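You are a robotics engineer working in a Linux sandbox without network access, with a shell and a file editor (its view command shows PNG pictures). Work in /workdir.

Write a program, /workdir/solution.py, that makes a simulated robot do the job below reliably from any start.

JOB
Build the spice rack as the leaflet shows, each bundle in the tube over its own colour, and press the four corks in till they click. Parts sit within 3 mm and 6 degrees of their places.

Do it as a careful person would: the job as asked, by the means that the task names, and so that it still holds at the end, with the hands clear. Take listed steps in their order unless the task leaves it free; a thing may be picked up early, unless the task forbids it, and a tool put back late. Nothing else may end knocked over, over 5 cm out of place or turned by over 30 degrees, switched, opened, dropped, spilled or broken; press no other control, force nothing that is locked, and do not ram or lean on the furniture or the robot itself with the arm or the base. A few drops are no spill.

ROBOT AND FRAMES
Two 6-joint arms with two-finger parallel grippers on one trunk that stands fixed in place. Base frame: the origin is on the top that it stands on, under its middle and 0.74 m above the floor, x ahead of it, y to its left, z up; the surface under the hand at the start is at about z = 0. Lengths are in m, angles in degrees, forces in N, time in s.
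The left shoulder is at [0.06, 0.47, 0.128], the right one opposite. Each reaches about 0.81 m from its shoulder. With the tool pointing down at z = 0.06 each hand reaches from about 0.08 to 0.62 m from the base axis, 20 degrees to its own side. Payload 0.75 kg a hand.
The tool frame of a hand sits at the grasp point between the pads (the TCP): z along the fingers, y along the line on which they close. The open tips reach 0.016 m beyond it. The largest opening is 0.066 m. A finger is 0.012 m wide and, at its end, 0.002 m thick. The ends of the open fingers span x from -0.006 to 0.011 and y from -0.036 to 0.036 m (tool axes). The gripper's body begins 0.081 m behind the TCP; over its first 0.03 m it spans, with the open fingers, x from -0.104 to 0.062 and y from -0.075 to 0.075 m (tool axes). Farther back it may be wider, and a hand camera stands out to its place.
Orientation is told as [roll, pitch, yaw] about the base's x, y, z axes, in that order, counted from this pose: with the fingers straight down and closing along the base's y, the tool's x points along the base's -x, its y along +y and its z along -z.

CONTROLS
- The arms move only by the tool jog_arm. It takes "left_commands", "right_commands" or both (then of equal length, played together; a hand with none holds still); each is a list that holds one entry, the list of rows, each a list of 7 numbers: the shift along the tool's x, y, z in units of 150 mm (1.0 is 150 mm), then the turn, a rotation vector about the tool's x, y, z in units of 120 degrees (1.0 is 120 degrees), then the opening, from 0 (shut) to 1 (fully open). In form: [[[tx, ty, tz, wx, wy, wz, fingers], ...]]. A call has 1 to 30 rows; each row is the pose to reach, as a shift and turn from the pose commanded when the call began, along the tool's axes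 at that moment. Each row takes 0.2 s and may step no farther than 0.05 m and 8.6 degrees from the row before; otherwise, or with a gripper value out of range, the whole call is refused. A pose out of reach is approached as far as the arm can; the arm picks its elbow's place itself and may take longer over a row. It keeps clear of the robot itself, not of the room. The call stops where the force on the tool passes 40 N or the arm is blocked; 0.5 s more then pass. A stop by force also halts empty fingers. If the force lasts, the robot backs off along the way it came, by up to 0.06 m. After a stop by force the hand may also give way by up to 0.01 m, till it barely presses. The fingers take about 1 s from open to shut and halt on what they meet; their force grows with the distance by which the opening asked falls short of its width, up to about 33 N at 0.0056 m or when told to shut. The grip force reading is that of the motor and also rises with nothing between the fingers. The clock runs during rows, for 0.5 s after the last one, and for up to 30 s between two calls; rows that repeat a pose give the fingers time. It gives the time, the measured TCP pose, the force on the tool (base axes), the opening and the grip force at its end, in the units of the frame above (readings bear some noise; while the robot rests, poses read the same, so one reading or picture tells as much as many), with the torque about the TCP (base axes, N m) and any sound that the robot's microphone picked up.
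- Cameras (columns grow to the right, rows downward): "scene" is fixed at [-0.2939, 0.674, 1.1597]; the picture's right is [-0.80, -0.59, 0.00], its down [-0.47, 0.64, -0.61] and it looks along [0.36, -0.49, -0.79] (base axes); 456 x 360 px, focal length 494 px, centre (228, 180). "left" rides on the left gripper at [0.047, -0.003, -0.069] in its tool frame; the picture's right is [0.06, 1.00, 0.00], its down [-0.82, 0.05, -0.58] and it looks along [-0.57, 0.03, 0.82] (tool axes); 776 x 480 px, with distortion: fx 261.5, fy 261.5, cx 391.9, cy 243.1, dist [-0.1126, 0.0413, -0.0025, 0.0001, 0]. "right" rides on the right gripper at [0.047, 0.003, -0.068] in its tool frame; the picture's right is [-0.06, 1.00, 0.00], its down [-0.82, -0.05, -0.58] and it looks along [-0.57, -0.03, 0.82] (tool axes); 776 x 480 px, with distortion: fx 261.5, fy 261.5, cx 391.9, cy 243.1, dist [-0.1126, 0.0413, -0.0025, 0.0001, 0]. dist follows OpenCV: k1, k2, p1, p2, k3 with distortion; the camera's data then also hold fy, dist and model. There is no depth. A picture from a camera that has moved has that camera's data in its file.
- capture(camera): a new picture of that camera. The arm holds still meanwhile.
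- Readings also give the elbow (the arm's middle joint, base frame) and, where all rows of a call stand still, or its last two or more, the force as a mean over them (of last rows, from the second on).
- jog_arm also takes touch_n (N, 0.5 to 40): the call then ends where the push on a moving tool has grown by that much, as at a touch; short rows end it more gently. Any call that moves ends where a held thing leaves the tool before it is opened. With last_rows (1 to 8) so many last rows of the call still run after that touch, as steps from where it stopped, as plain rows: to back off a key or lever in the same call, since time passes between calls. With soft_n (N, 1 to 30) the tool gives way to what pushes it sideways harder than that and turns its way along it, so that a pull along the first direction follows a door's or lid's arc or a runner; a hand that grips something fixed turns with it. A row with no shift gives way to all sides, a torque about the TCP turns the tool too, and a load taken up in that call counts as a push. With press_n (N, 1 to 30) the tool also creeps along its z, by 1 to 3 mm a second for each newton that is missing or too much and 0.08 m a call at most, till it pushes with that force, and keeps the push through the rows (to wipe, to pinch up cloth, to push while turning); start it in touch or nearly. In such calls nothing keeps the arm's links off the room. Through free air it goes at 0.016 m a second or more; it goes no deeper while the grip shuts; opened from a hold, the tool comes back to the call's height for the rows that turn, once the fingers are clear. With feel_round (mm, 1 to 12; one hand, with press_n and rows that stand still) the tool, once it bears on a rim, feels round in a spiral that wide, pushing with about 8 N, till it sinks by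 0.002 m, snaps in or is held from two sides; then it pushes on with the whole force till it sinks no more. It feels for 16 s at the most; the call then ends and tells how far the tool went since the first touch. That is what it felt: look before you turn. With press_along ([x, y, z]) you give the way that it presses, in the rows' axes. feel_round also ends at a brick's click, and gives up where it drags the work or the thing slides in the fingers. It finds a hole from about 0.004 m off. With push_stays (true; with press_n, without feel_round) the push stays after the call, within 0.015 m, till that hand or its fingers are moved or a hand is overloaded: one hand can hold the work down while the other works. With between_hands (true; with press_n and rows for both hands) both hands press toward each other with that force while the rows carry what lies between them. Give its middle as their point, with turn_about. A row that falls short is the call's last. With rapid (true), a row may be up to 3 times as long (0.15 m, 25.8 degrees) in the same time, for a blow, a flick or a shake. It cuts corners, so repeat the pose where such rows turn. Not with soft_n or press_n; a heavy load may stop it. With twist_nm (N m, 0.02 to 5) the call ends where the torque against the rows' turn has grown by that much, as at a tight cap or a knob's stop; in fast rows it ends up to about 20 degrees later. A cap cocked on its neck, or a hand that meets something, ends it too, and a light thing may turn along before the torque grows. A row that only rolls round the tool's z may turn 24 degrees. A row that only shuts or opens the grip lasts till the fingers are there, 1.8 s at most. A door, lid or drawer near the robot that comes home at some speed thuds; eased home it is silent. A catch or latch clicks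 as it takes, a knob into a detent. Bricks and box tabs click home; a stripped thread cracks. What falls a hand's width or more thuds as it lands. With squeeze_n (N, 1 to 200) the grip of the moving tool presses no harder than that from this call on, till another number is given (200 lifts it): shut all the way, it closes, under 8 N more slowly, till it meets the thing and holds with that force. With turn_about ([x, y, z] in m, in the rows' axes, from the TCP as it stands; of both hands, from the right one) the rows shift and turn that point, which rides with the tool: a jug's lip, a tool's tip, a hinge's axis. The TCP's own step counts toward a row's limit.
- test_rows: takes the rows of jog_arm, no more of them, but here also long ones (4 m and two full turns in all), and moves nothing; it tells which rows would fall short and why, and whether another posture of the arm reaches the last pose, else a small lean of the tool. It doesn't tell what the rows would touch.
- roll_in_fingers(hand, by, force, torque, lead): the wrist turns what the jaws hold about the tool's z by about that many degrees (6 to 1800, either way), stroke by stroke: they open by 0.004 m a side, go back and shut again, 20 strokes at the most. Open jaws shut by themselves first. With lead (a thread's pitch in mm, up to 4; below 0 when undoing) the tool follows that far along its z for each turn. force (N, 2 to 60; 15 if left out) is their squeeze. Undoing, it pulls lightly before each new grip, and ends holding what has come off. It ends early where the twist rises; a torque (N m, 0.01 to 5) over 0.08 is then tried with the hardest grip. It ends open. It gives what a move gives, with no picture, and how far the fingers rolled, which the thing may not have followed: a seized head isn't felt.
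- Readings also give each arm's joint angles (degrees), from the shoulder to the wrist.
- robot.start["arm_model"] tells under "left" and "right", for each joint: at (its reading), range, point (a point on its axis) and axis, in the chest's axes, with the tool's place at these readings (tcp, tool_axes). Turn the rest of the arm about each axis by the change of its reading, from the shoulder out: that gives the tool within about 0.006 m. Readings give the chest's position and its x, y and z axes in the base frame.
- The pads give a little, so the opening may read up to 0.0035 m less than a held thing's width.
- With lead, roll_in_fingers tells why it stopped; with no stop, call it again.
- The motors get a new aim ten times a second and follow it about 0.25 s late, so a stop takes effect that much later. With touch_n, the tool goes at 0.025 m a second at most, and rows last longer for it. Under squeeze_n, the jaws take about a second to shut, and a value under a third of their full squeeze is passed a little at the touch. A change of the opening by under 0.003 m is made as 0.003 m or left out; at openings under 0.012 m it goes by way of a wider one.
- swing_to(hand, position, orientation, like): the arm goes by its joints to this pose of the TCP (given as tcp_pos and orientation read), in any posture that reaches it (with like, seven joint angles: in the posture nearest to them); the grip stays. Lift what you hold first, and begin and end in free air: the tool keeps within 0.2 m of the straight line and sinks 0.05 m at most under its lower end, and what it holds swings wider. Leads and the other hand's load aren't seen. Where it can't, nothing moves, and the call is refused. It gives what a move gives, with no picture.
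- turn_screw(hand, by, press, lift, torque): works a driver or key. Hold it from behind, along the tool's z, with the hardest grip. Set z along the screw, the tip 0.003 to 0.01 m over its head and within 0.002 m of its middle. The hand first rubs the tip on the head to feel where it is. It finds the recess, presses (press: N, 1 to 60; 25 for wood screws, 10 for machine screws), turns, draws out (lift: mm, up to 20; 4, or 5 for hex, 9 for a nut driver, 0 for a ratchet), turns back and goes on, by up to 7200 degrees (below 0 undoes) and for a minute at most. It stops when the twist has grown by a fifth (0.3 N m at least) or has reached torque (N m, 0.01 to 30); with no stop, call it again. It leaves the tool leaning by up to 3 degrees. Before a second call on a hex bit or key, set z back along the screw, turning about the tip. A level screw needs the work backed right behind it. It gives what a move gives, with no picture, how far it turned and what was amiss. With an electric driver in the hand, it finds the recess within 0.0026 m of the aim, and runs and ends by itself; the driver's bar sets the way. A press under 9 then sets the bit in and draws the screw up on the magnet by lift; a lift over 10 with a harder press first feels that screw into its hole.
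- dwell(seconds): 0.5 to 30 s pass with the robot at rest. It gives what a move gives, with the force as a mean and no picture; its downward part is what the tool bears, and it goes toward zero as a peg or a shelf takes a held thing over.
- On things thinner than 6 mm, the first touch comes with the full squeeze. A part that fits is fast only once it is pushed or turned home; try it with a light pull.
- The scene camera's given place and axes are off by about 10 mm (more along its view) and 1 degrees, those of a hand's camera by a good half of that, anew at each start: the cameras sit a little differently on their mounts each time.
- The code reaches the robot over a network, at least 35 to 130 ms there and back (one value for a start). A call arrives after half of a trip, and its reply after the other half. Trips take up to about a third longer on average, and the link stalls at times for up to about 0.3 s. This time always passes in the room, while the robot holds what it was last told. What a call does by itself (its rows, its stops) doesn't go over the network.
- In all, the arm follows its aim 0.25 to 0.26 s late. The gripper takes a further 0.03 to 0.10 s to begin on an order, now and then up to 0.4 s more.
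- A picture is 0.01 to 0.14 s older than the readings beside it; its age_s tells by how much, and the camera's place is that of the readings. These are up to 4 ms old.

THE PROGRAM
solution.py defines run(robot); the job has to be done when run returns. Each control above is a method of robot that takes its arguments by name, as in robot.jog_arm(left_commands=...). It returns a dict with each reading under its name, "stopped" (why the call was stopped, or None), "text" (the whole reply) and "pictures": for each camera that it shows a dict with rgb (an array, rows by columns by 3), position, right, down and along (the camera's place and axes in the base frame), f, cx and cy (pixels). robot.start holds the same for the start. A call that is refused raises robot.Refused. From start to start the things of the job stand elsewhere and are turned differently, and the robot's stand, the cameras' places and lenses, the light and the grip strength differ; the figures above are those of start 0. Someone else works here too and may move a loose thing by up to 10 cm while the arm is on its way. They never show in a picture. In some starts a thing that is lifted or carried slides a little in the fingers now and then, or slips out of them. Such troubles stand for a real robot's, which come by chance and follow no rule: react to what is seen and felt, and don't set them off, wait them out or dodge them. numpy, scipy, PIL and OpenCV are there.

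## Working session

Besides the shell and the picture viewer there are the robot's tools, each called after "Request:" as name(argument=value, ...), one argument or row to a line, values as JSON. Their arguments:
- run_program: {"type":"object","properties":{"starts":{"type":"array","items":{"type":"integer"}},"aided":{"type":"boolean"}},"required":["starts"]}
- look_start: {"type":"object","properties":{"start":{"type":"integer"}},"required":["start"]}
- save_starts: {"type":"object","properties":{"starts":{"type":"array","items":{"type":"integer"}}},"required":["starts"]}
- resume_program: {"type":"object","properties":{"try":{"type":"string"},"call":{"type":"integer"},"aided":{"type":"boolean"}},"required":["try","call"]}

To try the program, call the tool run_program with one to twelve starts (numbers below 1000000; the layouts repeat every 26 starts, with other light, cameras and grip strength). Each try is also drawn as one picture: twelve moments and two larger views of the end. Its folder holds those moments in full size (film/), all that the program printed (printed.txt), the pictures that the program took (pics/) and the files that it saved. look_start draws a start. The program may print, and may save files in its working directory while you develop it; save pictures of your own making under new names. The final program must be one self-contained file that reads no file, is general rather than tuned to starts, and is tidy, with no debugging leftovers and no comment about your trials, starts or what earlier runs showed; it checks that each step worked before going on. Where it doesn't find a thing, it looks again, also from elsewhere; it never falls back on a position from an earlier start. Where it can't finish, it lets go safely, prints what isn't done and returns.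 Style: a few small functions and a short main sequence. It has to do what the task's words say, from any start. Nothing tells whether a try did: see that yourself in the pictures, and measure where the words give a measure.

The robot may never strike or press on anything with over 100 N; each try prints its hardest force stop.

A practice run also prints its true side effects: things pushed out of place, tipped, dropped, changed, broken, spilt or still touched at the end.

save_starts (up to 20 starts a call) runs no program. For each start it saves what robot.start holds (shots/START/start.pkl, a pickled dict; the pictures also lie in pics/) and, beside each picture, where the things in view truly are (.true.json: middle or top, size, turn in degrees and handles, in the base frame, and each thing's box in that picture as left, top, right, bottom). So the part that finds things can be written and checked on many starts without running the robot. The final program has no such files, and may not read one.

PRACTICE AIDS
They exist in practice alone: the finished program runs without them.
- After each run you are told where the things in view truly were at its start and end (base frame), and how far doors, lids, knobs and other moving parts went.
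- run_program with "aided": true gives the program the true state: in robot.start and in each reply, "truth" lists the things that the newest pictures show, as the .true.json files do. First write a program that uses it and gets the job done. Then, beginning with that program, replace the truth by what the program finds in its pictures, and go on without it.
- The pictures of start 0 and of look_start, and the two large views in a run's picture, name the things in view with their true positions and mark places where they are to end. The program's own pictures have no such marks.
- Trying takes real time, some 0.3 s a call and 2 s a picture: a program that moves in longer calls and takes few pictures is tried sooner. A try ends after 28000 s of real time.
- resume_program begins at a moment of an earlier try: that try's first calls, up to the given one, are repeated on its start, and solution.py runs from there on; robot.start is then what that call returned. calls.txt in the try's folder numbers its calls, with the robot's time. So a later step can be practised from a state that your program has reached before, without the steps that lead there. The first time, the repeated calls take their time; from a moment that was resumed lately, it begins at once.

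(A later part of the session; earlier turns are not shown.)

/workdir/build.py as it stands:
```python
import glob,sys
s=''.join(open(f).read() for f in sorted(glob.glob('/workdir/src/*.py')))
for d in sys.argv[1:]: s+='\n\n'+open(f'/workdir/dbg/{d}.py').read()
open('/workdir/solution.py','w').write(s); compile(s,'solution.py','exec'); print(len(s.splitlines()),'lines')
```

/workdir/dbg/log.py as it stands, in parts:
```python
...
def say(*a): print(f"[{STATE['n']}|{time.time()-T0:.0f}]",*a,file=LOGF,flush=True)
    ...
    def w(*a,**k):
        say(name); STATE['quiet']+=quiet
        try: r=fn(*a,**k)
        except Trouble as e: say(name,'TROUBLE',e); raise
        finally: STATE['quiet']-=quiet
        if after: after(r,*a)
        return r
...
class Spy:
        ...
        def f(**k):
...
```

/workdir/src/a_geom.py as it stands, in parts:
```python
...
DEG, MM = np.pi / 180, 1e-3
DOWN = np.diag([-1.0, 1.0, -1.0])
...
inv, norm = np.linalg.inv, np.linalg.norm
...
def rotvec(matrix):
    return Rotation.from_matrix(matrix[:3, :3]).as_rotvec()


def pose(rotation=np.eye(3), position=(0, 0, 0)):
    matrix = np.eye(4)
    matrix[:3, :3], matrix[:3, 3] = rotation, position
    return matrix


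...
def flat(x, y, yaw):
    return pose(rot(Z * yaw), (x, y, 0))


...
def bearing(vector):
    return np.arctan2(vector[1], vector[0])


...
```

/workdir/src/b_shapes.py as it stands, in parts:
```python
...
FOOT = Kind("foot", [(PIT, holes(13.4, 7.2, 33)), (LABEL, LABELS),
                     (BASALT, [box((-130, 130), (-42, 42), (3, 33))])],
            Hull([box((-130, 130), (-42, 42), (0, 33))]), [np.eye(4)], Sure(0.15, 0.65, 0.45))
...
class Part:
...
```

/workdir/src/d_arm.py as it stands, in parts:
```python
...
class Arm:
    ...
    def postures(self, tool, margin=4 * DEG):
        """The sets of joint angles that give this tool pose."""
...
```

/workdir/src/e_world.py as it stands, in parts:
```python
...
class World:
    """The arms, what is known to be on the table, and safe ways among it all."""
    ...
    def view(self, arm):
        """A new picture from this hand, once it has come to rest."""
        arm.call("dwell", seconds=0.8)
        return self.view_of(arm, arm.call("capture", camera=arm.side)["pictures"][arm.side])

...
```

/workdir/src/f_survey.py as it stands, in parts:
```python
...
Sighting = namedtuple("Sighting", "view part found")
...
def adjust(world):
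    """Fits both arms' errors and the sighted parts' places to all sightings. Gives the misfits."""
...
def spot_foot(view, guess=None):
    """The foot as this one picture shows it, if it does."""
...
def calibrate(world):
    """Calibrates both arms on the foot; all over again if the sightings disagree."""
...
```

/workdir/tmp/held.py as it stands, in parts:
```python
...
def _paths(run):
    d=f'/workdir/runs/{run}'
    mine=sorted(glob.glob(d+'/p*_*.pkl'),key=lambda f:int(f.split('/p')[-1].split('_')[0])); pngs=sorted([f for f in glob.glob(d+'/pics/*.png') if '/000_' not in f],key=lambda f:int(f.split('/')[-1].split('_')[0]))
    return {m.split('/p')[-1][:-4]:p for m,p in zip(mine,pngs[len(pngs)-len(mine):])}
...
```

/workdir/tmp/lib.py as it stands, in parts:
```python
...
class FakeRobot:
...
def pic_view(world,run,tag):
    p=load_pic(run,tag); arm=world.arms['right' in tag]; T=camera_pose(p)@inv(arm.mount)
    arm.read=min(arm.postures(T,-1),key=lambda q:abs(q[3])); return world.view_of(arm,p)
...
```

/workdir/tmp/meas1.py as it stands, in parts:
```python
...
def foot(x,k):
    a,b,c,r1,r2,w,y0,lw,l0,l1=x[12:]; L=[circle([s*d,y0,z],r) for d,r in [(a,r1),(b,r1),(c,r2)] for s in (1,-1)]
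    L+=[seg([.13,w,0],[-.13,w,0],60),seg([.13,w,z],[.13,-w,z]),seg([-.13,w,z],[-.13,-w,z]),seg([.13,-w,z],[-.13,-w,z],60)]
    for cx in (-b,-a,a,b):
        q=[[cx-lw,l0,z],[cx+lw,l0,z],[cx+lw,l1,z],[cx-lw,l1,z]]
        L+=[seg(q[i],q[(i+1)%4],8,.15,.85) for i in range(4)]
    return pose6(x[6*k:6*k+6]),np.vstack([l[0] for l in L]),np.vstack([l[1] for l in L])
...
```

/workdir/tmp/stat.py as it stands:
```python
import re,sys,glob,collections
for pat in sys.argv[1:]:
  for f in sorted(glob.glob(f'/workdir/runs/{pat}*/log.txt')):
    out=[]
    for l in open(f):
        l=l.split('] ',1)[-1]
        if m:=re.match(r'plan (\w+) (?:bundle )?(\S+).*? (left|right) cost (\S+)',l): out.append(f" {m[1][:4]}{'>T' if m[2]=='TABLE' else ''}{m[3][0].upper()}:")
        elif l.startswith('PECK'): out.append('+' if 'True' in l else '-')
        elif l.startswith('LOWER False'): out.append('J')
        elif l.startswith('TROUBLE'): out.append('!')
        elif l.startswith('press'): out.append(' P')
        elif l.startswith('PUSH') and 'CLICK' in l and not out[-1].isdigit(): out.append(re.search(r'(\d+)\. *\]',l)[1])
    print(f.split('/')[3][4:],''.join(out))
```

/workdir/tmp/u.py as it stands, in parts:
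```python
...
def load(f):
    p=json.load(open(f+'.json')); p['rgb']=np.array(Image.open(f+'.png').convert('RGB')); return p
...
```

Request:
run_program(
  starts=[12,13,14,15,16,17,18,19,20,21],
)

```text
start 12: the program ran to its end; ended at 172 s after 96 calls; force stops 0; side effects: none; picture: runs/045_start12/film.png
truly, at the start (base frame, m): basalt foot middle [0.361, 0.026, 0.017], turned -93.0 degrees; rack post middle [0.273, 0.238, 0.011], turned 5.0 degrees; rack post middle [0.246, -0.344, 0.011], turned -177.0 degrees; rack rail middle [0.192, 0.389, 0.008], turned -87.0 degrees; spice tube middle [0.265, -0.23, 0.013], turned 90.0 degrees; spice tube middle [0.196, -0.095, 0.013], turned 81.0 degrees; spice tube middle [0.257, -0.17, 0.013], turned 91.0 degrees; spice tube middle [0.456, -0.229, 0.013], turned 91.0 degrees; vanilla bundle middle [0.219, -0.268, 0.008], turned 88.0 degrees; cinnamon bundle middle [0.435, -0.14, 0.008], turned 90.0 degrees; lemongrass bundle middle [0.428, -0.18, 0.008], turned 96.0 degrees; vetiver bundle middle [0.422, -0.283, 0.008], turned 99.0 degrees; tube cork middle [0.326, -0.395, 0.013], turned 84.0 degrees; tube cork middle [0.536, -0.278, 0.013], turned 70.0 degrees; tube cork middle [0.346, 0.287, 0.013], turned -136.0 degrees; tube cork middle [0.265, 0.1, 0.013], turned 180.0 degrees
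truly, at the end (base frame, m): basalt foot middle [0.361, 0.026, 0.017], turned -93.0 degrees; rack post middle [0.273, 0.238, 0.011], turned 5.0 degrees; rack post middle [0.246, -0.344, 0.011], turned -177.0 degrees; rack rail middle [0.192, 0.389, 0.008], turned -87.0 degrees; spice tube middle [0.265, -0.23, 0.013], turned 90.0 degrees; spice tube middle [0.196, -0.095, 0.013], turned 81.0 degrees; spice tube middle [0.257, -0.17, 0.013], turned 91.0 degrees; spice tube middle [0.456, -0.229, 0.013], turned 91.0 degrees; vanilla bundle middle [0.219, -0.268, 0.008], turned 88.0 degrees; cinnamon bundle middle [0.435, -0.14, 0.008], turned 90.0 degrees; lemongrass bundle middle [0.428, -0.18, 0.008], turned 96.0 degrees; vetiver bundle middle [0.422, -0.283, 0.008], turned 99.0 degrees; tube cork middle [0.326, -0.395, 0.013], turned 84.0 degrees; tube cork middle [0.536, -0.278, 0.013], turned 70.0 degrees; tube cork middle [0.346, 0.287, 0.013], turned -136.0 degrees; tube cork middle [0.265, 0.1, 0.013], turned 180.0 degrees
es/imgproc/src/imgwarp.cpp:1703: error: (-215:Assertion failed) !_map1.empty() in function 'remap'

start 13: the program ran to its end; ended at 1615 s after 981 calls; force stops 1, the hardest at 40 N; side effects: none; picture: runs/045_start13/film.png
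truly, at the start (base frame, m): basalt foot middle [0.334, 0.027, 0.017], turned 84.0 degrees; rack post middle [0.275, 0.232, 0.011], turned 28.0 degrees; rack post middle [0.282, -0.329, 0.011], turned -103.0 degrees; rack rail middle [0.196, 0.291, 0.008], turned -90.0 degrees; spice tube middle [0.265, -0.23, 0.013], turned 90.0 degrees; spice tube middle [0.265, -0.19, 0.013], turned 90.0 degrees; spice tube middle [0.268, -0.143, 0.013], turned 87.0 degrees; spice tube middle [0.458, -0.226, 0.013], turned 86.0 degrees; vanilla bundle middle [0.255, -0.28, 0.008], turned 90.0 degrees; cinnamon bundle middle [0.436, -0.142, 0.008], turned 92.0 degrees; lemongrass bundle middle [0.435, -0.18, 0.008], turned 90.0 degrees; vetiver bundle middle [0.418, -0.312, 0.008], turned 103.0 degrees; tube cork middle [0.228, -0.43, 0.013], turned -61.0 degrees; tube cork middle [0.532, -0.282, 0.013], turned -75.0 degrees; tube cork middle [0.312, 0.311, 0.013], turned -178.0 degrees; tube cork middle [0.447, 0.106, 0.013], turned -22.0 degrees
truly, at the end (base frame, m): basalt foot middle [0.334, 0.027, 0.017], turned 84.0 degrees; rack post middle [0.345, 0.137, 0.063], turned 50.0 degrees; rack post middle [0.322, -0.082, 0.063], turned 163.0 degrees; rack rail middle [0.334, 0.027, 0.101], turned -96.0 degrees; spice tube middle [0.342, 0.096, 0.093], turned 121.0 degrees; spice tube middle [0.332, 0.005, 0.093], turned -161.0 degrees; spice tube middle [0.337, 0.05, 0.093], turned -174.0 degrees; spice tube middle [0.327, -0.041, 0.093], turned -152.0 degrees; vanilla bundle middle [0.328, -0.039, 0.085], turned -121.0 degrees; cinnamon bundle middle [0.332, 0.004, 0.085], turned -178.0 degrees; lemongrass bundle middle [0.336, 0.052, 0.085], turned -177.0 degrees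; vetiver bundle middle [0.341, 0.096, 0.085], turned 123.0 degrees; tube cork middle [0.337, 0.05, 0.174], turned -176.0 degrees; tube cork middle [0.327, -0.041, 0.174], turned -50.0 degrees; tube cork middle [0.342, 0.096, 0.174], turned -22.0 degrees; tube cork middle [0.332, 0.005, 0.174], turned 111.0 degrees
The rack is built and all four corks have clicked.

start 14: the program ran to its end; ended at 1855 s after 1130 calls; force stops 0; side effects: none; picture: runs/045_start14/film.png
truly, at the start (base frame, m): basalt foot middle [0.357, 0.103, 0.017], turned -141.0 degrees; rack post middle [0.283, 0.323, 0.011], turned -7.0 degrees; rack post middle [0.28, -0.271, 0.011], turned -97.0 degrees; rack rail middle [0.198, 0.414, 0.008], turned -98.0 degrees; spice tube middle [0.265, -0.18, 0.013], turned 90.0 degrees; spice tube middle [0.265, -0.14, 0.013], turned 90.0 degrees; spice tube middle [0.236, -0.082, 0.013], turned 103.0 degrees; spice tube middle [0.463, -0.177, 0.013], turned 88.0 degrees; vanilla bundle middle [0.255, -0.23, 0.008], turned 90.0 degrees; cinnamon bundle middle [0.423, -0.062, 0.008], turned 99.0 degrees; lemongrass bundle middle [0.435, -0.13, 0.008], turned 90.0 degrees; vetiver bundle middle [0.414, -0.247, 0.008], turned 114.0 degrees; tube cork middle [0.242, -0.38, 0.013], turned -180.0 degrees; tube cork middle [0.588, -0.23, 0.013], turned -155.0 degrees; tube cork middle [0.352, 0.301, 0.013], turned -63.0 degrees; tube cork middle [0.344, 0.381, 0.013], turned 177.0 degrees
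truly, at the end (base frame, m): basalt foot middle [0.357, 0.103, 0.017], turned -141.0 degrees; rack post middle [0.272, 0.034, 0.063], turned 21.0 degrees; rack post middle [0.442, 0.173, 0.063], turned 51.0 degrees; rack rail middle [0.357, 0.104, 0.101], turned -141.0 degrees; spice tube middle [0.411, 0.147, 0.093], turned -178.0 degrees; spice tube middle [0.375, 0.118, 0.093], turned -129.0 degrees; spice tube middle [0.34, 0.089, 0.093], turned -155.0 degrees; spice tube middle [0.304, 0.06, 0.093], turned -155.0 degrees; vanilla bundle middle [0.41, 0.145, 0.085], turned 134.0 degrees; cinnamon bundle middle [0.377, 0.118, 0.085], turned 27.0 degrees; lemongrass bundle middle [0.341, 0.088, 0.085], turned -20.0 degrees; vetiver bundle middle [0.305, 0.058, 0.085], turned 134.0 degrees; tube cork middle [0.304, 0.06, 0.174], turned 7.0 degrees; tube cork middle [0.34, 0.089, 0.174], turned 167.0 degrees; tube cork middle [0.411, 0.147, 0.174], turned 2.0 degrees; tube cork middle [0.375, 0.118, 0.174], turned 13.0 degrees
Setback: the tube does not go in.
Setback: the vanilla bundle is no longer where it lay.
The rack is built and all four corks have clicked.

start 15: the program ran to its end; ended at 1476 s after 889 calls; force stops 2, the hardest at 40 N; side effects: none; picture: runs/045_start15/film.png
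truly, at the start (base frame, m): basalt foot middle [0.354, -0.026, 0.017], turned -166.0 degrees; rack post middle [0.272, 0.154, 0.011], turned -2.0 degrees; rack post middle [0.32, -0.451, 0.011], turned 121.0 degrees; rack rail middle [0.19, 0.226, 0.008], turned -98.0 degrees; spice tube middle [0.265, -0.33, 0.013], turned 90.0 degrees; spice tube middle [0.265, -0.29, 0.013], turned 90.0 degrees; spice tube middle [0.258, -0.229, 0.013], turned 92.0 degrees; spice tube middle [0.454, -0.328, 0.013], turned 86.0 degrees; vanilla bundle middle [0.245, -0.376, 0.008], turned 86.0 degrees; cinnamon bundle middle [0.43, -0.204, 0.008], turned 106.0 degrees; lemongrass bundle middle [0.435, -0.28, 0.008], turned 90.0 degrees; vetiver bundle middle [0.421, -0.385, 0.008], turned 91.0 degrees; tube cork middle [0.323, -0.155, 0.013], turned 101.0 degrees; tube cork middle [0.532, -0.423, 0.013], turned -1.0 degrees; tube cork middle [0.381, 0.349, 0.013], turned -20.0 degrees; tube cork middle [0.405, 0.285, 0.013], turned -176.0 degrees
truly, at the end (base frame, m): basalt foot middle [0.354, -0.026, 0.017], turned -166.0 degrees; rack post middle [0.46, 0.0, 0.063], turned 24.0 degrees; rack post middle [0.247, -0.052, 0.063], turned 67.0 degrees; rack rail middle [0.353, -0.026, 0.101], turned -166.0 degrees; spice tube middle [0.287, -0.042, 0.093], turned 137.0 degrees; spice tube middle [0.332, -0.031, 0.093], turned 161.0 degrees; spice tube middle [0.421, -0.009, 0.093], turned -166.0 degrees; spice tube middle [0.376, -0.02, 0.093], turned -169.0 degrees; vanilla bundle middle [0.422, -0.009, 0.085], turned 175.0 degrees; cinnamon bundle middle [0.375, -0.018, 0.085], turned 26.0 degrees; lemongrass bundle middle [0.331, -0.03, 0.085], turned 53.0 degrees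; vetiver bundle middle [0.288, -0.041, 0.085], turned -149.0 degrees; tube cork middle [0.287, -0.042, 0.174], turned -25.0 degrees; tube cork middle [0.376, -0.02, 0.174], turned -133.0 degrees; tube cork middle [0.331, -0.031, 0.174], turned 94.0 degrees; tube cork middle [0.421, -0.009, 0.174], turned -23.0 degrees
Setback: the tube is not in the fingers.
The rack is built and all four corks have clicked.

start 16: the program ran to its end; ended at 1650 s after 967 calls; force stops 1, the hardest at 40 N; side effects: none; picture: runs/045_start16/film.png
truly, at the start (base frame, m): basalt foot middle [0.322, 0.046, 0.017], turned -122.0 degrees; rack post middle [0.259, 0.327, 0.011], turned 3.0 degrees; rack post middle [0.191, -0.324, 0.011], turned 80.0 degrees; rack rail middle [0.191, 0.382, 0.008], turned -94.0 degrees; spice tube middle [0.265, -0.23, 0.013], turned 90.0 degrees; spice tube middle [0.265, -0.19, 0.013], turned 90.0 degrees; spice tube middle [0.233, -0.148, 0.013], turned 90.0 degrees; spice tube middle [0.468, -0.22, 0.013], turned 91.0 degrees; vanilla bundle middle [0.255, -0.28, 0.008], turned 90.0 degrees; cinnamon bundle middle [0.426, -0.127, 0.008], turned 89.0 degrees; lemongrass bundle middle [0.435, -0.18, 0.008], turned 90.0 degrees; vetiver bundle middle [0.442, -0.324, 0.008], turned 68.0 degrees; tube cork middle [0.287, -0.346, 0.013], turned 40.0 degrees; tube cork middle [0.579, -0.298, 0.013], turned 169.0 degrees; tube cork middle [0.36, 0.289, 0.013], turned -114.0 degrees; tube cork middle [0.465, -0.036, 0.013], turned -119.0 degrees
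truly, at the end (base frame, m): basalt foot middle [0.322, 0.046, 0.017], turned -122.0 degrees; rack post middle [0.381, 0.139, 0.063], turned 45.0 degrees; rack post middle [0.264, -0.047, 0.063], turned 169.0 degrees; rack rail middle [0.323, 0.046, 0.101], turned 58.0 degrees; spice tube middle [0.359, 0.104, 0.093], turned -156.0 degrees; spice tube middle [0.335, 0.066, 0.093], turned -168.0 degrees; spice tube middle [0.311, 0.027, 0.093], turned -163.0 degrees; spice tube middle [0.286, -0.012, 0.093], turned 45.0 degrees; vanilla bundle middle [0.357, 0.105, 0.085], turned 151.0 degrees; cinnamon bundle middle [0.336, 0.068, 0.085], turned 32.0 degrees; lemongrass bundle middle [0.31, 0.029, 0.085], turned 44.0 degrees; vetiver bundle middle [0.286, -0.01, 0.085], turned -131.0 degrees; tube cork middle [0.335, 0.066, 0.174], turned -71.0 degrees; tube cork middle [0.286, -0.012, 0.174], turned -150.0 degrees; tube cork middle [0.359, 0.104, 0.174], turned -176.0 degrees; tube cork middle [0.311, 0.027, 0.174], turned -155.0 degrees
Setback: the vanilla bundle could not be gripped.
Setback: no cork can be taken.
The rack is built and all four corks have clicked.

start 17: the program ran to its end; ended at 1477 s after 867 calls; force stops 0; side effects: none; picture: runs/045_start17/film.png
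truly, at the start (base frame, m): basalt foot middle [0.336, 0.052, 0.017], turned 27.0 degrees; rack post middle [0.292, 0.375, 0.011], turned 7.0 degrees; rack post middle [0.343, -0.339, 0.011], turned 102.0 degrees; rack rail middle [0.207, 0.307, 0.008], turned -87.0 degrees; spice tube middle [0.265, -0.23, 0.013], turned 90.0 degrees; spice tube middle [0.265, -0.19, 0.013], turned 90.0 degrees; spice tube middle [0.197, -0.135, 0.013], turned 91.0 degrees; spice tube middle [0.462, -0.232, 0.013], turned 93.0 degrees; vanilla bundle middle [0.218, -0.284, 0.008], turned 90.0 degrees; cinnamon bundle middle [0.422, -0.113, 0.008], turned 69.0 degrees; lemongrass bundle middle [0.428, -0.184, 0.008], turned 90.0 degrees; vetiver bundle middle [0.45, -0.279, 0.008], turned 84.0 degrees; tube cork middle [0.202, -0.37, 0.013], turned 168.0 degrees; tube cork middle [0.587, -0.274, 0.013], turned 98.0 degrees; tube cork middle [0.286, 0.234, 0.013], turned 36.0 degrees; tube cork middle [0.392, 0.227, 0.013], turned -10.0 degrees
truly, at the end (base frame, m): basalt foot middle [0.336, 0.052, 0.017], turned 27.0 degrees; rack post middle [0.434, 0.102, 0.063], turned -97.0 degrees; rack post middle [0.237, 0.003, 0.063], turned 40.0 degrees; rack rail middle [0.336, 0.052, 0.101], turned -153.0 degrees; spice tube middle [0.357, 0.063, 0.093], turned -166.0 degrees; spice tube middle [0.316, 0.042, 0.093], turned -158.0 degrees; spice tube middle [0.397, 0.083, 0.093], turned -171.0 degrees; spice tube middle [0.275, 0.021, 0.093], turned -166.0 degrees; vanilla bundle middle [0.274, 0.023, 0.085], turned -129.0 degrees; cinnamon bundle middle [0.315, 0.042, 0.085], turned 34.0 degrees; lemongrass bundle middle [0.358, 0.061, 0.085], turned -6.0 degrees; vetiver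 bundle middle [0.399, 0.083, 0.085], turned 18.0 degrees; tube cork middle [0.357, 0.063, 0.174], turned -49.0 degrees; tube cork middle [0.316, 0.042, 0.174], turned 40.0 degrees; tube cork middle [0.397, 0.083, 0.174], turned 134.0 degrees; tube cork middle [0.275, 0.021, 0.174], turned -45.0 degrees
Setback: the post is no longer where it lay.
The rack is built and all four corks have clicked.

start 18: the program ran to its end; ended at 1448 s after 829 calls; force stops 0; side effects: none; picture: runs/045_start18/film.png
truly, at the start (base frame, m): basalt foot middle [0.291, 0.007, 0.017], turned -17.0 degrees; rack post middle [0.29, 0.379, 0.011], turned 30.0 degrees; rack post middle [0.277, -0.333, 0.011], turned 104.0 degrees; rack rail middle [0.211, 0.323, 0.008], turned -88.0 degrees; spice tube middle [0.224, -0.235, 0.013], turned 87.0 degrees; spice tube middle [0.265, -0.19, 0.013], turned 90.0 degrees; spice tube middle [0.223, -0.122, 0.013], turned 87.0 degrees; spice tube middle [0.429, -0.239, 0.013], turned 88.0 degrees; vanilla bundle middle [0.25, -0.279, 0.008], turned 90.0 degrees; cinnamon bundle middle [0.417, -0.115, 0.008], turned 101.0 degrees; lemongrass bundle middle [0.433, -0.191, 0.008], turned 86.0 degrees; vetiver bundle middle [0.432, -0.281, 0.008], turned 92.0 degrees; tube cork middle [0.233, -0.393, 0.013], turned -92.0 degrees; tube cork middle [0.58, -0.262, 0.013], turned 131.0 degrees; tube cork middle [0.26, 0.134, 0.013], turned -112.0 degrees; tube cork middle [0.4, 0.178, 0.013], turned 35.0 degrees
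truly, at the end (base frame, m): basalt foot middle [0.291, 0.007, 0.017], turned -17.0 degrees; rack post middle [0.185, 0.04, 0.063], turned 3.0 degrees; rack post middle [0.395, -0.026, 0.063], turned 62.0 degrees; rack rail middle [0.29, 0.007, 0.101], turned -18.0 degrees; spice tube middle [0.269, 0.014, 0.093], turned 118.0 degrees; spice tube middle [0.313, 0.0, 0.093], turned 114.0 degrees; spice tube middle [0.357, -0.013, 0.093], turned 166.0 degrees; spice tube middle [0.225, 0.028, 0.093], turned 146.0 degrees; vanilla bundle middle [0.223, 0.027, 0.085], turned -148.0 degrees; cinnamon bundle middle [0.27, 0.016, 0.085], turned 24.0 degrees; lemongrass bundle middle [0.313, -0.002, 0.085], turned 21.0 degrees; vetiver bundle middle [0.358, -0.012, 0.085], turned 35.0 degrees; tube cork middle [0.357, -0.013, 0.174], turned 159.0 degrees; tube cork middle [0.269, 0.014, 0.174], turned 94.0 degrees; tube cork middle [0.313, 0.0, 0.174], turned -116.0 degrees; tube cork middle [0.225, 0.028, 0.174], turned 59.0 degrees
The rack is built and all four corks have clicked.

start 19: the program ran to its end; ended at 1590 s after 931 calls; force stops 1, the hardest at 40 N; side effects: none; picture: runs/045_start19/film.png
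truly, at the start (base frame, m): basalt foot middle [0.319, 0.048, 0.017], turned -82.0 degrees; rack post middle [0.362, 0.382, 0.011], turned -18.0 degrees; rack post middle [0.284, -0.367, 0.011], turned 88.0 degrees; rack rail middle [0.194, 0.342, 0.008], turned -90.0 degrees; spice tube middle [0.262, -0.24, 0.013], turned 88.0 degrees; spice tube middle [0.265, -0.19, 0.013], turned 90.0 degrees; spice tube middle [0.271, -0.14, 0.013], turned 87.0 degrees; spice tube middle [0.442, -0.224, 0.013], turned 93.0 degrees; vanilla bundle middle [0.245, -0.318, 0.008], turned 88.0 degrees; cinnamon bundle middle [0.436, -0.141, 0.008], turned 93.0 degrees; lemongrass bundle middle [0.435, -0.18, 0.008], turned 90.0 degrees; vetiver bundle middle [0.46, -0.316, 0.008], turned 95.0 degrees; tube cork middle [0.374, -0.4, 0.013], turned 114.0 degrees; tube cork middle [0.587, -0.286, 0.013], turned -10.0 degrees; tube cork middle [0.406, 0.239, 0.013], turned -68.0 degrees; tube cork middle [0.416, 0.128, 0.013], turned 101.0 degrees
truly, at the end (base frame, m): basalt foot middle [0.319, 0.048, 0.017], turned -82.0 degrees; rack post middle [0.304, 0.156, 0.063], turned -160.0 degrees; rack post middle [0.335, -0.062, 0.063], turned 109.0 degrees; rack rail middle [0.319, 0.047, 0.101], turned 98.0 degrees; spice tube middle [0.31, 0.116, 0.093], turned 127.0 degrees; spice tube middle [0.317, 0.07, 0.093], turned 134.0 degrees; spice tube middle [0.323, 0.025, 0.093], turned 139.0 degrees; spice tube middle [0.329, -0.021, 0.093], turned -161.0 degrees; vanilla bundle middle [0.31, 0.115, 0.085], turned 114.0 degrees; cinnamon bundle middle [0.316, 0.069, 0.085], turned 103.0 degrees; lemongrass bundle middle [0.325, 0.026, 0.085], turned -10.0 degrees; vetiver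 bundle middle [0.328, -0.019, 0.085], turned 8.0 degrees; tube cork middle [0.322, 0.025, 0.174], turned 25.0 degrees; tube cork middle [0.329, -0.021, 0.174], turned 5.0 degrees; tube cork middle [0.317, 0.07, 0.174], turned -4.0 degrees; tube cork middle [0.31, 0.116, 0.174], turned 157.0 degrees
Setback: the post is no longer where it lay.
The rack is built and all four corks have clicked.

start 20: the program ran to its end; ended at 1440 s after 816 calls; force stops 0; side effects: none; picture: runs/045_start20/film.png
truly, at the start (base frame, m): basalt foot middle [0.398, 0.037, 0.017], turned 89.0 degrees; rack post middle [0.291, 0.227, 0.011], turned 11.0 degrees; rack post middle [0.252, -0.349, 0.011], turned 120.0 degrees; rack rail middle [0.205, 0.399, 0.008], turned -89.0 degrees; spice tube middle [0.269, -0.235, 0.013], turned 88.0 degrees; spice tube middle [0.265, -0.19, 0.013], turned 90.0 degrees; spice tube middle [0.245, -0.138, 0.013], turned 90.0 degrees; spice tube middle [0.445, -0.23, 0.013], turned 90.0 degrees; vanilla bundle middle [0.219, -0.28, 0.008], turned 94.0 degrees; cinnamon bundle middle [0.41, -0.129, 0.008], turned 96.0 degrees; lemongrass bundle middle [0.433, -0.186, 0.008], turned 92.0 degrees; vetiver bundle middle [0.416, -0.302, 0.008], turned 86.0 degrees; tube cork middle [0.398, -0.376, 0.013], turned 25.0 degrees; tube cork middle [0.548, -0.311, 0.013], turned -169.0 degrees; tube cork middle [0.257, -0.054, 0.013], turned 108.0 degrees; tube cork middle [0.267, 0.058, 0.013], turned 86.0 degrees
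truly, at the end (base frame, m): basalt foot middle [0.398, 0.037, 0.017], turned 89.0 degrees; rack post middle [0.4, 0.146, 0.063], turned 44.0 degrees; rack post middle [0.396, -0.074, 0.063], turned 78.0 degrees; rack rail middle [0.398, 0.037, 0.101], turned 89.0 degrees; spice tube middle [0.398, 0.013, 0.093], turned 115.0 degrees; spice tube middle [0.399, 0.059, 0.093], turned 116.0 degrees; spice tube middle [0.399, 0.105, 0.093], turned 129.0 degrees; spice tube middle [0.397, -0.033, 0.093], turned 103.0 degrees; vanilla bundle middle [0.397, -0.034, 0.085], turned -125.0 degrees; cinnamon bundle middle [0.397, 0.015, 0.085], turned 25.0 degrees; lemongrass bundle middle [0.399, 0.058, 0.085], turned -66.0 degrees; vetiver bundle middle [0.398, 0.106, 0.085], turned 126.0 degrees; tube cork middle [0.398, 0.013, 0.174], turned -70.0 degrees; tube cork middle [0.397, -0.033, 0.174], turned -129.0 degrees; tube cork middle [0.399, 0.105, 0.174], turned 75.0 degrees; tube cork middle [0.399, 0.059, 0.174], turned 105.0 degrees
The rack is built and all four corks have clicked.

start 21: the program ran to its end; ended at 1411 s after 843 calls; force stops 0; side effects: none; picture: runs/045_start21/film.png
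truly, at the start (base frame, m): basalt foot middle [0.295, 0.112, 0.017], turned 175.0 degrees; rack post middle [0.229, 0.394, 0.011], turned 18.0 degrees; rack post middle [0.208, -0.297, 0.011], turned 95.0 degrees; rack rail middle [0.314, 0.462, 0.008], turned -90.0 degrees; spice tube middle [0.255, -0.186, 0.013], turned 94.0 degrees; spice tube middle [0.265, -0.14, 0.013], turned 90.0 degrees; spice tube middle [0.254, 0.027, 0.013], turned 89.0 degrees; spice tube middle [0.445, -0.18, 0.013], turned 90.0 degrees; vanilla bundle middle [0.364, -0.271, 0.008], turned 91.0 degrees; cinnamon bundle middle [0.436, -0.063, 0.008], turned 98.0 degrees; lemongrass bundle middle [0.435, -0.13, 0.008], turned 90.0 degrees; vetiver bundle middle [0.415, -0.23, 0.008], turned 90.0 degrees; tube cork middle [0.322, -0.338, 0.013], turned 72.0 degrees; tube cork middle [0.571, -0.194, 0.013], turned -114.0 degrees; tube cork middle [0.45, 0.231, 0.013], turned 153.0 degrees; tube cork middle [0.463, 0.042, 0.013], turned 11.0 degrees
truly, at the end (base frame, m): basalt foot middle [0.295, 0.112, 0.017], turned 175.0 degrees; rack post middle [0.186, 0.121, 0.063], turned 37.0 degrees; rack post middle [0.405, 0.103, 0.063], turned 96.0 degrees; rack rail middle [0.295, 0.112, 0.101], turned -5.0 degrees; spice tube middle [0.227, 0.117, 0.093], turned 145.0 degrees; spice tube middle [0.272, 0.114, 0.093], turned 131.0 degrees; spice tube middle [0.364, 0.107, 0.093], turned 176.0 degrees; spice tube middle [0.319, 0.11, 0.093], turned 173.0 degrees; vanilla bundle middle [0.364, 0.108, 0.085], turned -178.0 degrees; cinnamon bundle middle [0.317, 0.11, 0.085], turned -44.0 degrees; lemongrass bundle middle [0.272, 0.114, 0.085], turned -49.0 degrees; vetiver bundle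 middle [0.226, 0.119, 0.085], turned -169.0 degrees; tube cork middle [0.227, 0.117, 0.174], turned -27.0 degrees; tube cork middle [0.364, 0.107, 0.174], turned -119.0 degrees; tube cork middle [0.319, 0.11, 0.174], turned -8.0 degrees; tube cork middle [0.272, 0.114, 0.174], turned 28.0 degrees
The rack is built and all four corks have clicked.
```

```bash
cd /workdir; tail -25 runs/045_start12/log.txt | cut -c1-200; python tmp/stat.py 045
```

```text
    orbit(world, arm, count)
    ~~~~~^^^^^^^^^^^^^^^^^^^
  File "solution.py", line 908, in orbit
    view = world.view(arm)
  File "solution.py", line 1703, in view
    v=_view(self,arm); v.tag=STATE['pic']
  File "solution.py", line 796, in view
    return self.view_of(arm, arm.call("capture", camera=arm.side)["pictures"][arm.side])
           ~~~~~~~~~~~~^^^^^^^^^^^^^^^^^^^^^^^^^^^^^^^^^^^^^^^^^^^^^^^^^^^^^^^^^^^^^^^^^
  File "solution.py", line 802, in view_of
    view = View(picture, arm.camera(arm.read), hands, arm.table_colour)
  File "solution.py", line 269, in __init__
    self.table_colour = self.commonest() if table_colour is None else table_colour
                        ~~~~~~~~~~~~~~^^
  File "solution.py", line 275, in commonest
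    colours = remap(self.rgb, self.pixel(spots[self.sees(spots)])[None])[0]
              ~~~~~^^^^^^^^^^^^^^^^^^^^^^^^^^^^^^^^^^^^^^^^^^^^^^^^^^^^^
  File "solution.py", line 257, in remap
    return cv2.remap(image, pixels[..., 0], pixels[..., 1], cv2.INTER_LINEAR,
           ~~~~~~~~~^^^^^^^^^^^^^^^^^^^^^^^^^^^^^^^^^^^^^^^^^^^^^^^^^^^^^^^^^
                     borderMode=cv2.BORDER_REPLICATE)
                     ^^^^^^^^^^^^^^^^^^^^^^^^^^^^^^^^
cv2.error: OpenCV(4.12.0) /io/opencv/modules/imgproc/src/imgwarp.cpp:1703: error: (-215:Assertion failed) !_map1.empty() in function 'remap'


start12 
start13  postL:+ postR:+ railL:+ tubeR:-++ tube>TR: tubeR:-++ tube>TR: tubeR:--++ tube>TR: tubeR:++ vaniR:+ vetiR:+ cinn>TR: cinnR:+ lemo>TR: lemoR:+ corkL:+ corkR:-+ corkR:+ cork>TL: corkL:+ P10 P12 P8 P8
start14  postL:+ postR:+ rail>TL: railL:+ tubeR:-++ tubeR:--------! tubeR:-++ tube>TR: tubeR:++ tube>TR: tubeR:++ lemoR:--+ vetiR:+ cinnR:+ vani>TR:! vani>TR: vaniL:+ corkL:+ corkL:+ corkR:+ corkR:+ P14 P12 P12 P14
start15  postR:+ postL:+ railL:+ tubeR:++ tubeR:++ tubeR:++ tubeR:! tubeR:++ cinnR:+ vaniR:+ lemoR:+ vetiR:+ corkR:+ corkR:+ corkL:+ corkL:+ P12 P18 P12 P10
start16  postL:+ postR:+ railL:+ tubeR:++ tubeR:++ tubeR:++ tube>TR: tubeL:++ vaniR:! vetiR:+ lemoR:+ vaniR:+ cinnR:+ corkL:+ corkR:++ corkR:+ corkR:+ P10 P10 P12 P10
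start17  postL:! postR:+ postL:+ railL:--+ tubeR:-++ tubeR:++ tubeR:++ tube>TR: tubeR:++ vaniR:+ lemoR:+ vetiR:+ cinnR:+ corkL:+ corkL:+ corkR:+ corkR:+ P14 P16 P8 P12
start18  postL:+ postR:-+ railL:+ tubeR:++ tubeR:++ tubeR:++ tubeR:++ vaniR:+ lemoR:-+ vetiR:+ cinnR:+ corkL:+ corkR:+ corkL:+ corkR:+ P8 P12 P6 P12
start19  postL:+ postR:! postR:+ railL:-+J+ tubeR:++ tubeR:++ tube>TR: tubeR:++ tube>TR: tubeR:++ vaniR:+ vetiR:+ lemoR:+ cinn>TR: cinnR:+ corkL:+ corkR:+ corkL:-+ corkR:+ P8 P12 P12 P14
start20  postL:+ postR:+ railL:+ tubeR:++ tubeR:++ tubeR:++ tubeR:++ vaniR:+ cinnR:+ vetiR:+ lemoR:+ corkL:+ corkL:+ corkR:+ corkR:+ P8 P6 P12 P12
start21  tube>TL: postL:+ postR:+ railL:+ tubeR:++ tubeR:++ tubeR:++ tubeR:++ cinnR:+ lemoR:+ vetiR:+ vaniR:+ corkL:+ corkR:+ corkR:+ corkR:-+ P14 P8 P8 P12
```

View /workdir/runs/045_start14/film.png

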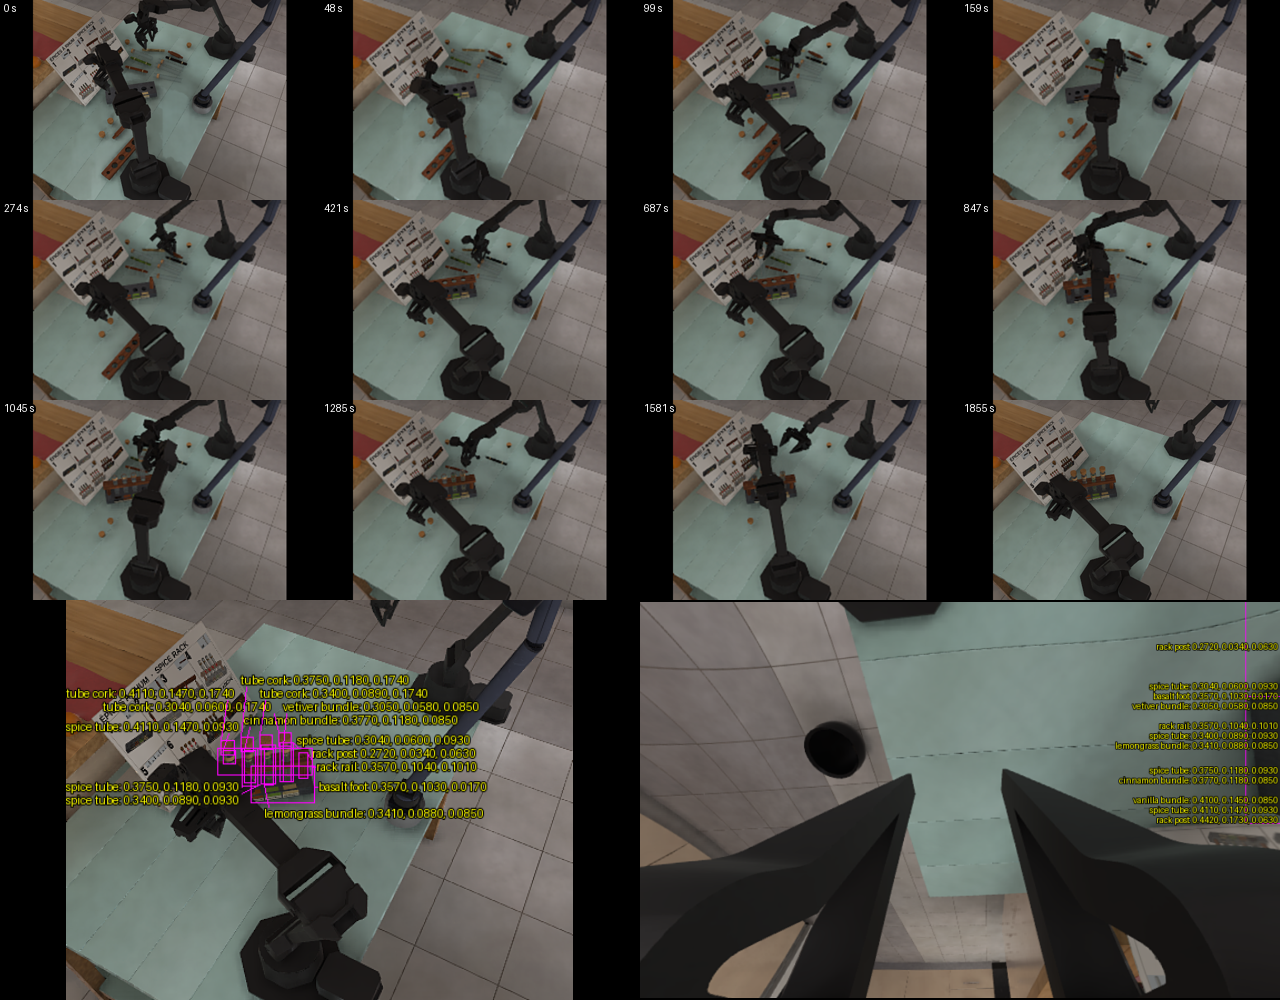

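```bash
cd /workdir; head -20 runs/045_start12/log.txt | cut -c1-200; tail -8 runs/045_start12/calls.txt | cut -c1-250; ls runs/045_start12/pics | grep png | tail -30 | tr '\n' ' '; python - <<'EOF'
import cv2,glob,numpy as np
fs=sorted(glob.glob('/workdir/runs/045_start12/pics/*.png'))[3:]
ims=[cv2.resize(cv2.imread(f),(248,154)) for f in fs]
ims+= [ims[0]*0]*(-len(ims)%6)
cv2.imwrite('/workdir/tmp/m.png',np.vstack([np.hstack(ims[i:i+6]) for i in range(0,len(ims),6)]))
EOF
```

```text
[0|0] calibrate
[96|175] Traceback (most recent call last):
  File "solution.py", line 1709, in run
    try: _run(Spy(robot))
         ~~~~^^^^^^^^^^^^
  File "solution.py", line 1586, in run
    calibrate(world)
    ~~~~~~~~~^^^^^^^
  File "solution.py", line 1626, in w
    try: r=fn(*a,**k)
           ~~^^^^^^^^
  File "solution.py", line 923, in calibrate
    orbit(world, arm, count)
    ~~~~~^^^^^^^^^^^^^^^^^^^
  File "solution.py", line 908, in orbit
    view = world.view(arm)
  File "solution.py", line 1703, in view
    v=_view(self,arm); v.tag=STATE['pic']
  File "solution.py", line 796, in view
    return self.view_of(arm, arm.call("capture", camera=arm.side)["pictures"][arm.side])
89 161.8 s dwell
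90 161.9 s capture
91 165.0 s swing_to
92 167.4 s swing_to
93 169.8 s swing_to
94 170.9 s swing_to
95 172.3 s dwell
96 172.4 s capture
000_left.png 000_right.png 000_scene.png 004_left.png 008_left.png 014_left.png 022_left.png 027_left.png 035_left.png 041_left.png 051_left.png 058_left.png 063_left.png 068_right.png 073_right.png 081_right.png 084_right.png 089_right.png 094_right.png 099_right.png 104_right.png 109_right.png 113_right.png 120_right.png 
```

View /workdir/tmp/m.png

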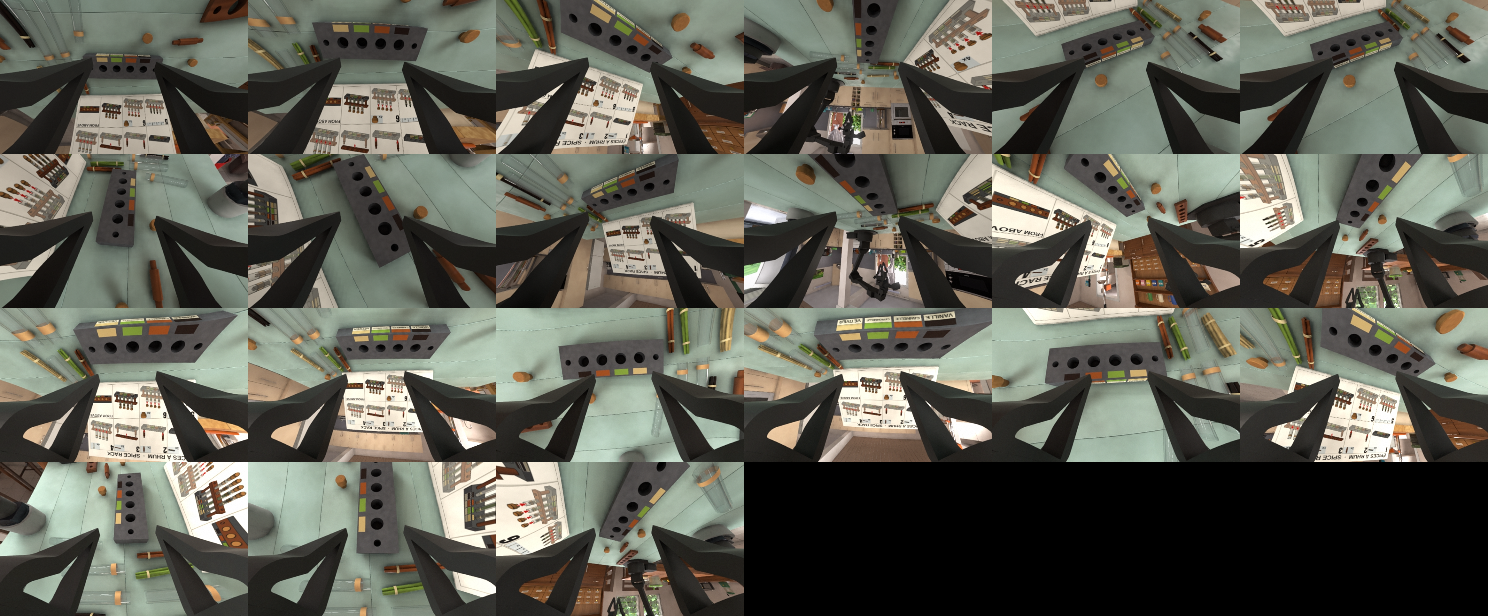

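```bash
cd /workdir/tmp; cat > cal5.py <<'EOF'
from held import *
run=sys.argv[1]; n=int(run.split('start')[1])
world=World(FakeRobot(pickle.load(open(f'/workdir/shots/{n%26}/start.pkl','rb'))))
import json
for a in world.arms:
    p=json.load(open(f'/workdir/runs/{run}/pics/000_{a.side}.json')); 
tags=list(lib._paths(run))
L,R=world.arms
def park(a): a.read=list(world.postures(a,[pose(DOWN,(.25,.4*np.sign(a.shoulder[1]),.25))]))[0]
park(R)
v=pic_view(world,run,tags[0]); f=spot_foot(v); world.foot=Part(FOOT,flat(*f.pose[:2,3],bearing(f.pose[:,0])),True); print(f.score,f.pose[:3,3],bearing(f.pose[:,0])/DEG)
ims=[]
for t in tags[1:int(sys.argv[2])]:
    if 'right' in t: park(L)
    v=pic_view(world,run,t); f=spot_foot(v,world.foot.pose)
    if f:
        world.sightings.append(Sighting(v,world.foot,f)); m=adjust(world)
        print(t,'%.2f'%f.score,f.pose[:3,3]*1000,rotvec(f.pose@inv(world.foot.pose))/DEG,'mis %.1f %.1f'%(m[-1],m.max()),v.arm.errors[:6]/DEG,v.arm.errors[6:9]*1000)
    else: print(t,'none',v.table_colour)
EOF
python cal5.py 045_start12 30 2>&1 | tail -30
```

```text
Traceback (most recent call last):
  File "/workdir/tmp/cal5.py", line 7, in <module>
    tags=list(lib._paths(run))
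              ^^^^^^^^^^
AttributeError: module 'lib' has no attribute '_paths'
```

```bash
cd /workdir/tmp; sed -i 's/tags=list(lib._paths(run))/import held; tags=list(held._paths(run))/' cal5.py; python cal5.py 045_start12 30 2>&1 | tail -30
```

```text
0.9944289693593314 [0.35 0.02 0.  ] -89.37099677962345
007_left 0.88 [352.6   14.33   3.5 ] [-1.99  0.06 -0.17] mis 0.0 0.0 [-0.    0.24  0.19  1.08  1.2   0.08] [-0.01 -0.19  0.24]
012_left 0.99 [344.32  43.9   -0.58] [2.32 0.9  0.49] mis 3.8 16.9 [-0.11 -0.53 -0.16  3.88  0.73  0.07] [ -4.9  -20.64 -14.17]
018_left 0.99 [338.2   85.5  -23.02] [ 5.06  2.14 -3.  ] mis 14.1 60.2 [-0.21 -3.06 -1.56  1.16  1.92  0.24] [ -5.69 -33.25  18.62]
022_left none [124.31 136.89 123.48]
028_left none [127.95 140.99 127.2 ]
033_left 1.00 [366.15 -13.82  35.09] [-1.44  0.13 -3.55] mis 14.5 52.3 [ 0.05 -1.53  0.13  1.48 -1.22  0.56] [ 0.52 -5.4  13.66]
041_left 0.88 [343.63  29.63   5.7 ] [1.88 2.58 0.85] mis 17.7 71.1 [-0.16  1.92 -2.01  1.6   0.34  4.65] [2.72 9.15 0.33]
046_left 0.85 [359.18  43.43   1.25] [ 3.89  0.21 -1.06] mis 6.5 79.0 [ 0.08  1.02 -1.6   1.58 -0.76  1.97] [2.46 7.85 7.95]
050_left 0.96 [382.54  23.27  -2.44] [ 1.23 -2.5   1.83] mis 9.1 77.1 [-0.    1.18 -2.55  1.72  0.76  2.17] [-4.73  3.11 10.42]
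054_right 0.99 [361.68  24.56  -3.56] [-2.78 -1.92  2.72] mis 3.0 77.6 [-0.91 -0.32 -0.31  1.19 -0.52  1.3 ] [-1.65 -6.44  0.33]
058_right 0.78 [373.53  -8.86  -5.49] [ 2.42  2.05 -2.04] mis 4.7 77.2 [ 2.04 -0.77  0.11  1.65 -0.85  3.73] [-31.94   0.02   8.59]
064_right none [171.86 190.38 172.26]
067_right 0.72 [370.71  40.57  -2.36] [-0.76 -1.16 -0.65] mis 3.2 77.4 [ 1.78 -1.18 -0.58  1.89  0.04  3.31] [-33.9   -5.13  13.62]
071_right none [163.52 181.24 162.58]
075_right 0.86 [354.29  22.     5.47] [2.67 0.92 3.12] mis 13.7 77.3 [ 0.93 -3.12  2.56  3.17 -0.45  1.9 ] [-8.55 -9.18  8.6 ]
079_right 0.98 [349.15  56.14   0.37] [3.78 2.36 3.83] mis 40.2 77.7 [-1.21 -2.37  1.6   5.16  0.92  2.19] [-6.41 -3.8   0.01]
083_right 0.97 [355.14  26.58   9.  ] [ 1.97  1.83 -1.42] mis 23.3 78.3 [-1.01 -3.23  1.86  4.29  0.1  -0.27] [-10.28  -8.72  10.28]
087_right 0.90 [369.87  40.7   16.29] [ 2.23 -4.32 -4.41] mis 23.9 78.0 [-0.88 -1.97  0.79  1.8  -1.   -0.54] [ -5.12 -10.45  13.72]
090_right 0.84 [378.43  39.08   1.74] [ 1.15 -5.47 -0.46] mis 8.4 76.5 [-0.78 -0.7   0.    1.8   0.16  1.59] [-1.97 -6.55  4.79]
096_right 0.94 [363.66  27.88  -0.52] [ 0.56 -1.06  1.09] mis 8.4 76.6 [-0.64 -0.38  0.31  1.95  0.31  2.63] [-5.29 -2.76  0.06]
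```

```bash
cd /workdir; cat > dbg/calonly.py <<'EOF'
_adj=adjust
def adjust(w):
    m=_adj(w); s=w.sightings[-1]
    say('adj',s.view.tag,'%.2f'%s.found.score,'q',(s.view.read/DEG).round(),'d',(s.found.pose-w.foot.pose)[:3,3]*1000,rotvec(s.found.pose@inv(w.foot.pose))/DEG,'mis %.1f %.1f'%(m[-1],m.max()),s.view.arm.errors[:6]/DEG,s.view.arm.errors[6:9]*1000,s.view.arm.errors[9:]/DEG)
    return m
def _run(robot):
    world=World(robot); calibrate(world)
EOF
python build.py log calonly
```

```text
1719 lines
```

Request:
run_program(
  starts=[12],
  aided=true,
)

```text
start 12: the program ran to its end; ended at 179 s after 97 calls; force stops 0; side effects: none; picture: runs/046_start12/film.png
truly, at the start (base frame, m): basalt foot middle [0.361, 0.026, 0.017], turned -93.0 degrees; rack post middle [0.273, 0.238, 0.011], turned 5.0 degrees; rack post middle [0.246, -0.344, 0.011], turned -177.0 degrees; rack rail middle [0.192, 0.389, 0.008], turned -87.0 degrees; spice tube middle [0.265, -0.23, 0.013], turned 90.0 degrees; spice tube middle [0.196, -0.095, 0.013], turned 81.0 degrees; spice tube middle [0.257, -0.17, 0.013], turned 91.0 degrees; spice tube middle [0.456, -0.229, 0.013], turned 91.0 degrees; vanilla bundle middle [0.219, -0.268, 0.008], turned 88.0 degrees; cinnamon bundle middle [0.435, -0.14, 0.008], turned 90.0 degrees; lemongrass bundle middle [0.428, -0.18, 0.008], turned 96.0 degrees; vetiver bundle middle [0.422, -0.283, 0.008], turned 99.0 degrees; tube cork middle [0.326, -0.395, 0.013], turned 84.0 degrees; tube cork middle [0.536, -0.278, 0.013], turned 70.0 degrees; tube cork middle [0.346, 0.287, 0.013], turned -136.0 degrees; tube cork middle [0.265, 0.1, 0.013], turned 180.0 degrees
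truly, at the end (base frame, m): basalt foot middle [0.361, 0.026, 0.017], turned -93.0 degrees; rack post middle [0.273, 0.238, 0.011], turned 5.0 degrees; rack post middle [0.246, -0.344, 0.011], turned -177.0 degrees; rack rail middle [0.192, 0.389, 0.008], turned -87.0 degrees; spice tube middle [0.265, -0.23, 0.013], turned 90.0 degrees; spice tube middle [0.196, -0.095, 0.013], turned 81.0 degrees; spice tube middle [0.257, -0.17, 0.013], turned 91.0 degrees; spice tube middle [0.456, -0.229, 0.013], turned 91.0 degrees; vanilla bundle middle [0.219, -0.268, 0.008], turned 88.0 degrees; cinnamon bundle middle [0.435, -0.14, 0.008], turned 90.0 degrees; lemongrass bundle middle [0.428, -0.18, 0.008], turned 96.0 degrees; vetiver bundle middle [0.422, -0.283, 0.008], turned 99.0 degrees; tube cork middle [0.326, -0.395, 0.013], turned 84.0 degrees; tube cork middle [0.536, -0.278, 0.013], turned 70.0 degrees; tube cork middle [0.346, 0.287, 0.013], turned -136.0 degrees; tube cork middle [0.265, 0.1, 0.013], turned 180.0 degrees
es/imgproc/src/imgwarp.cpp:1703: error: (-215:Assertion failed) !_map1.empty() in function 'remap'
```

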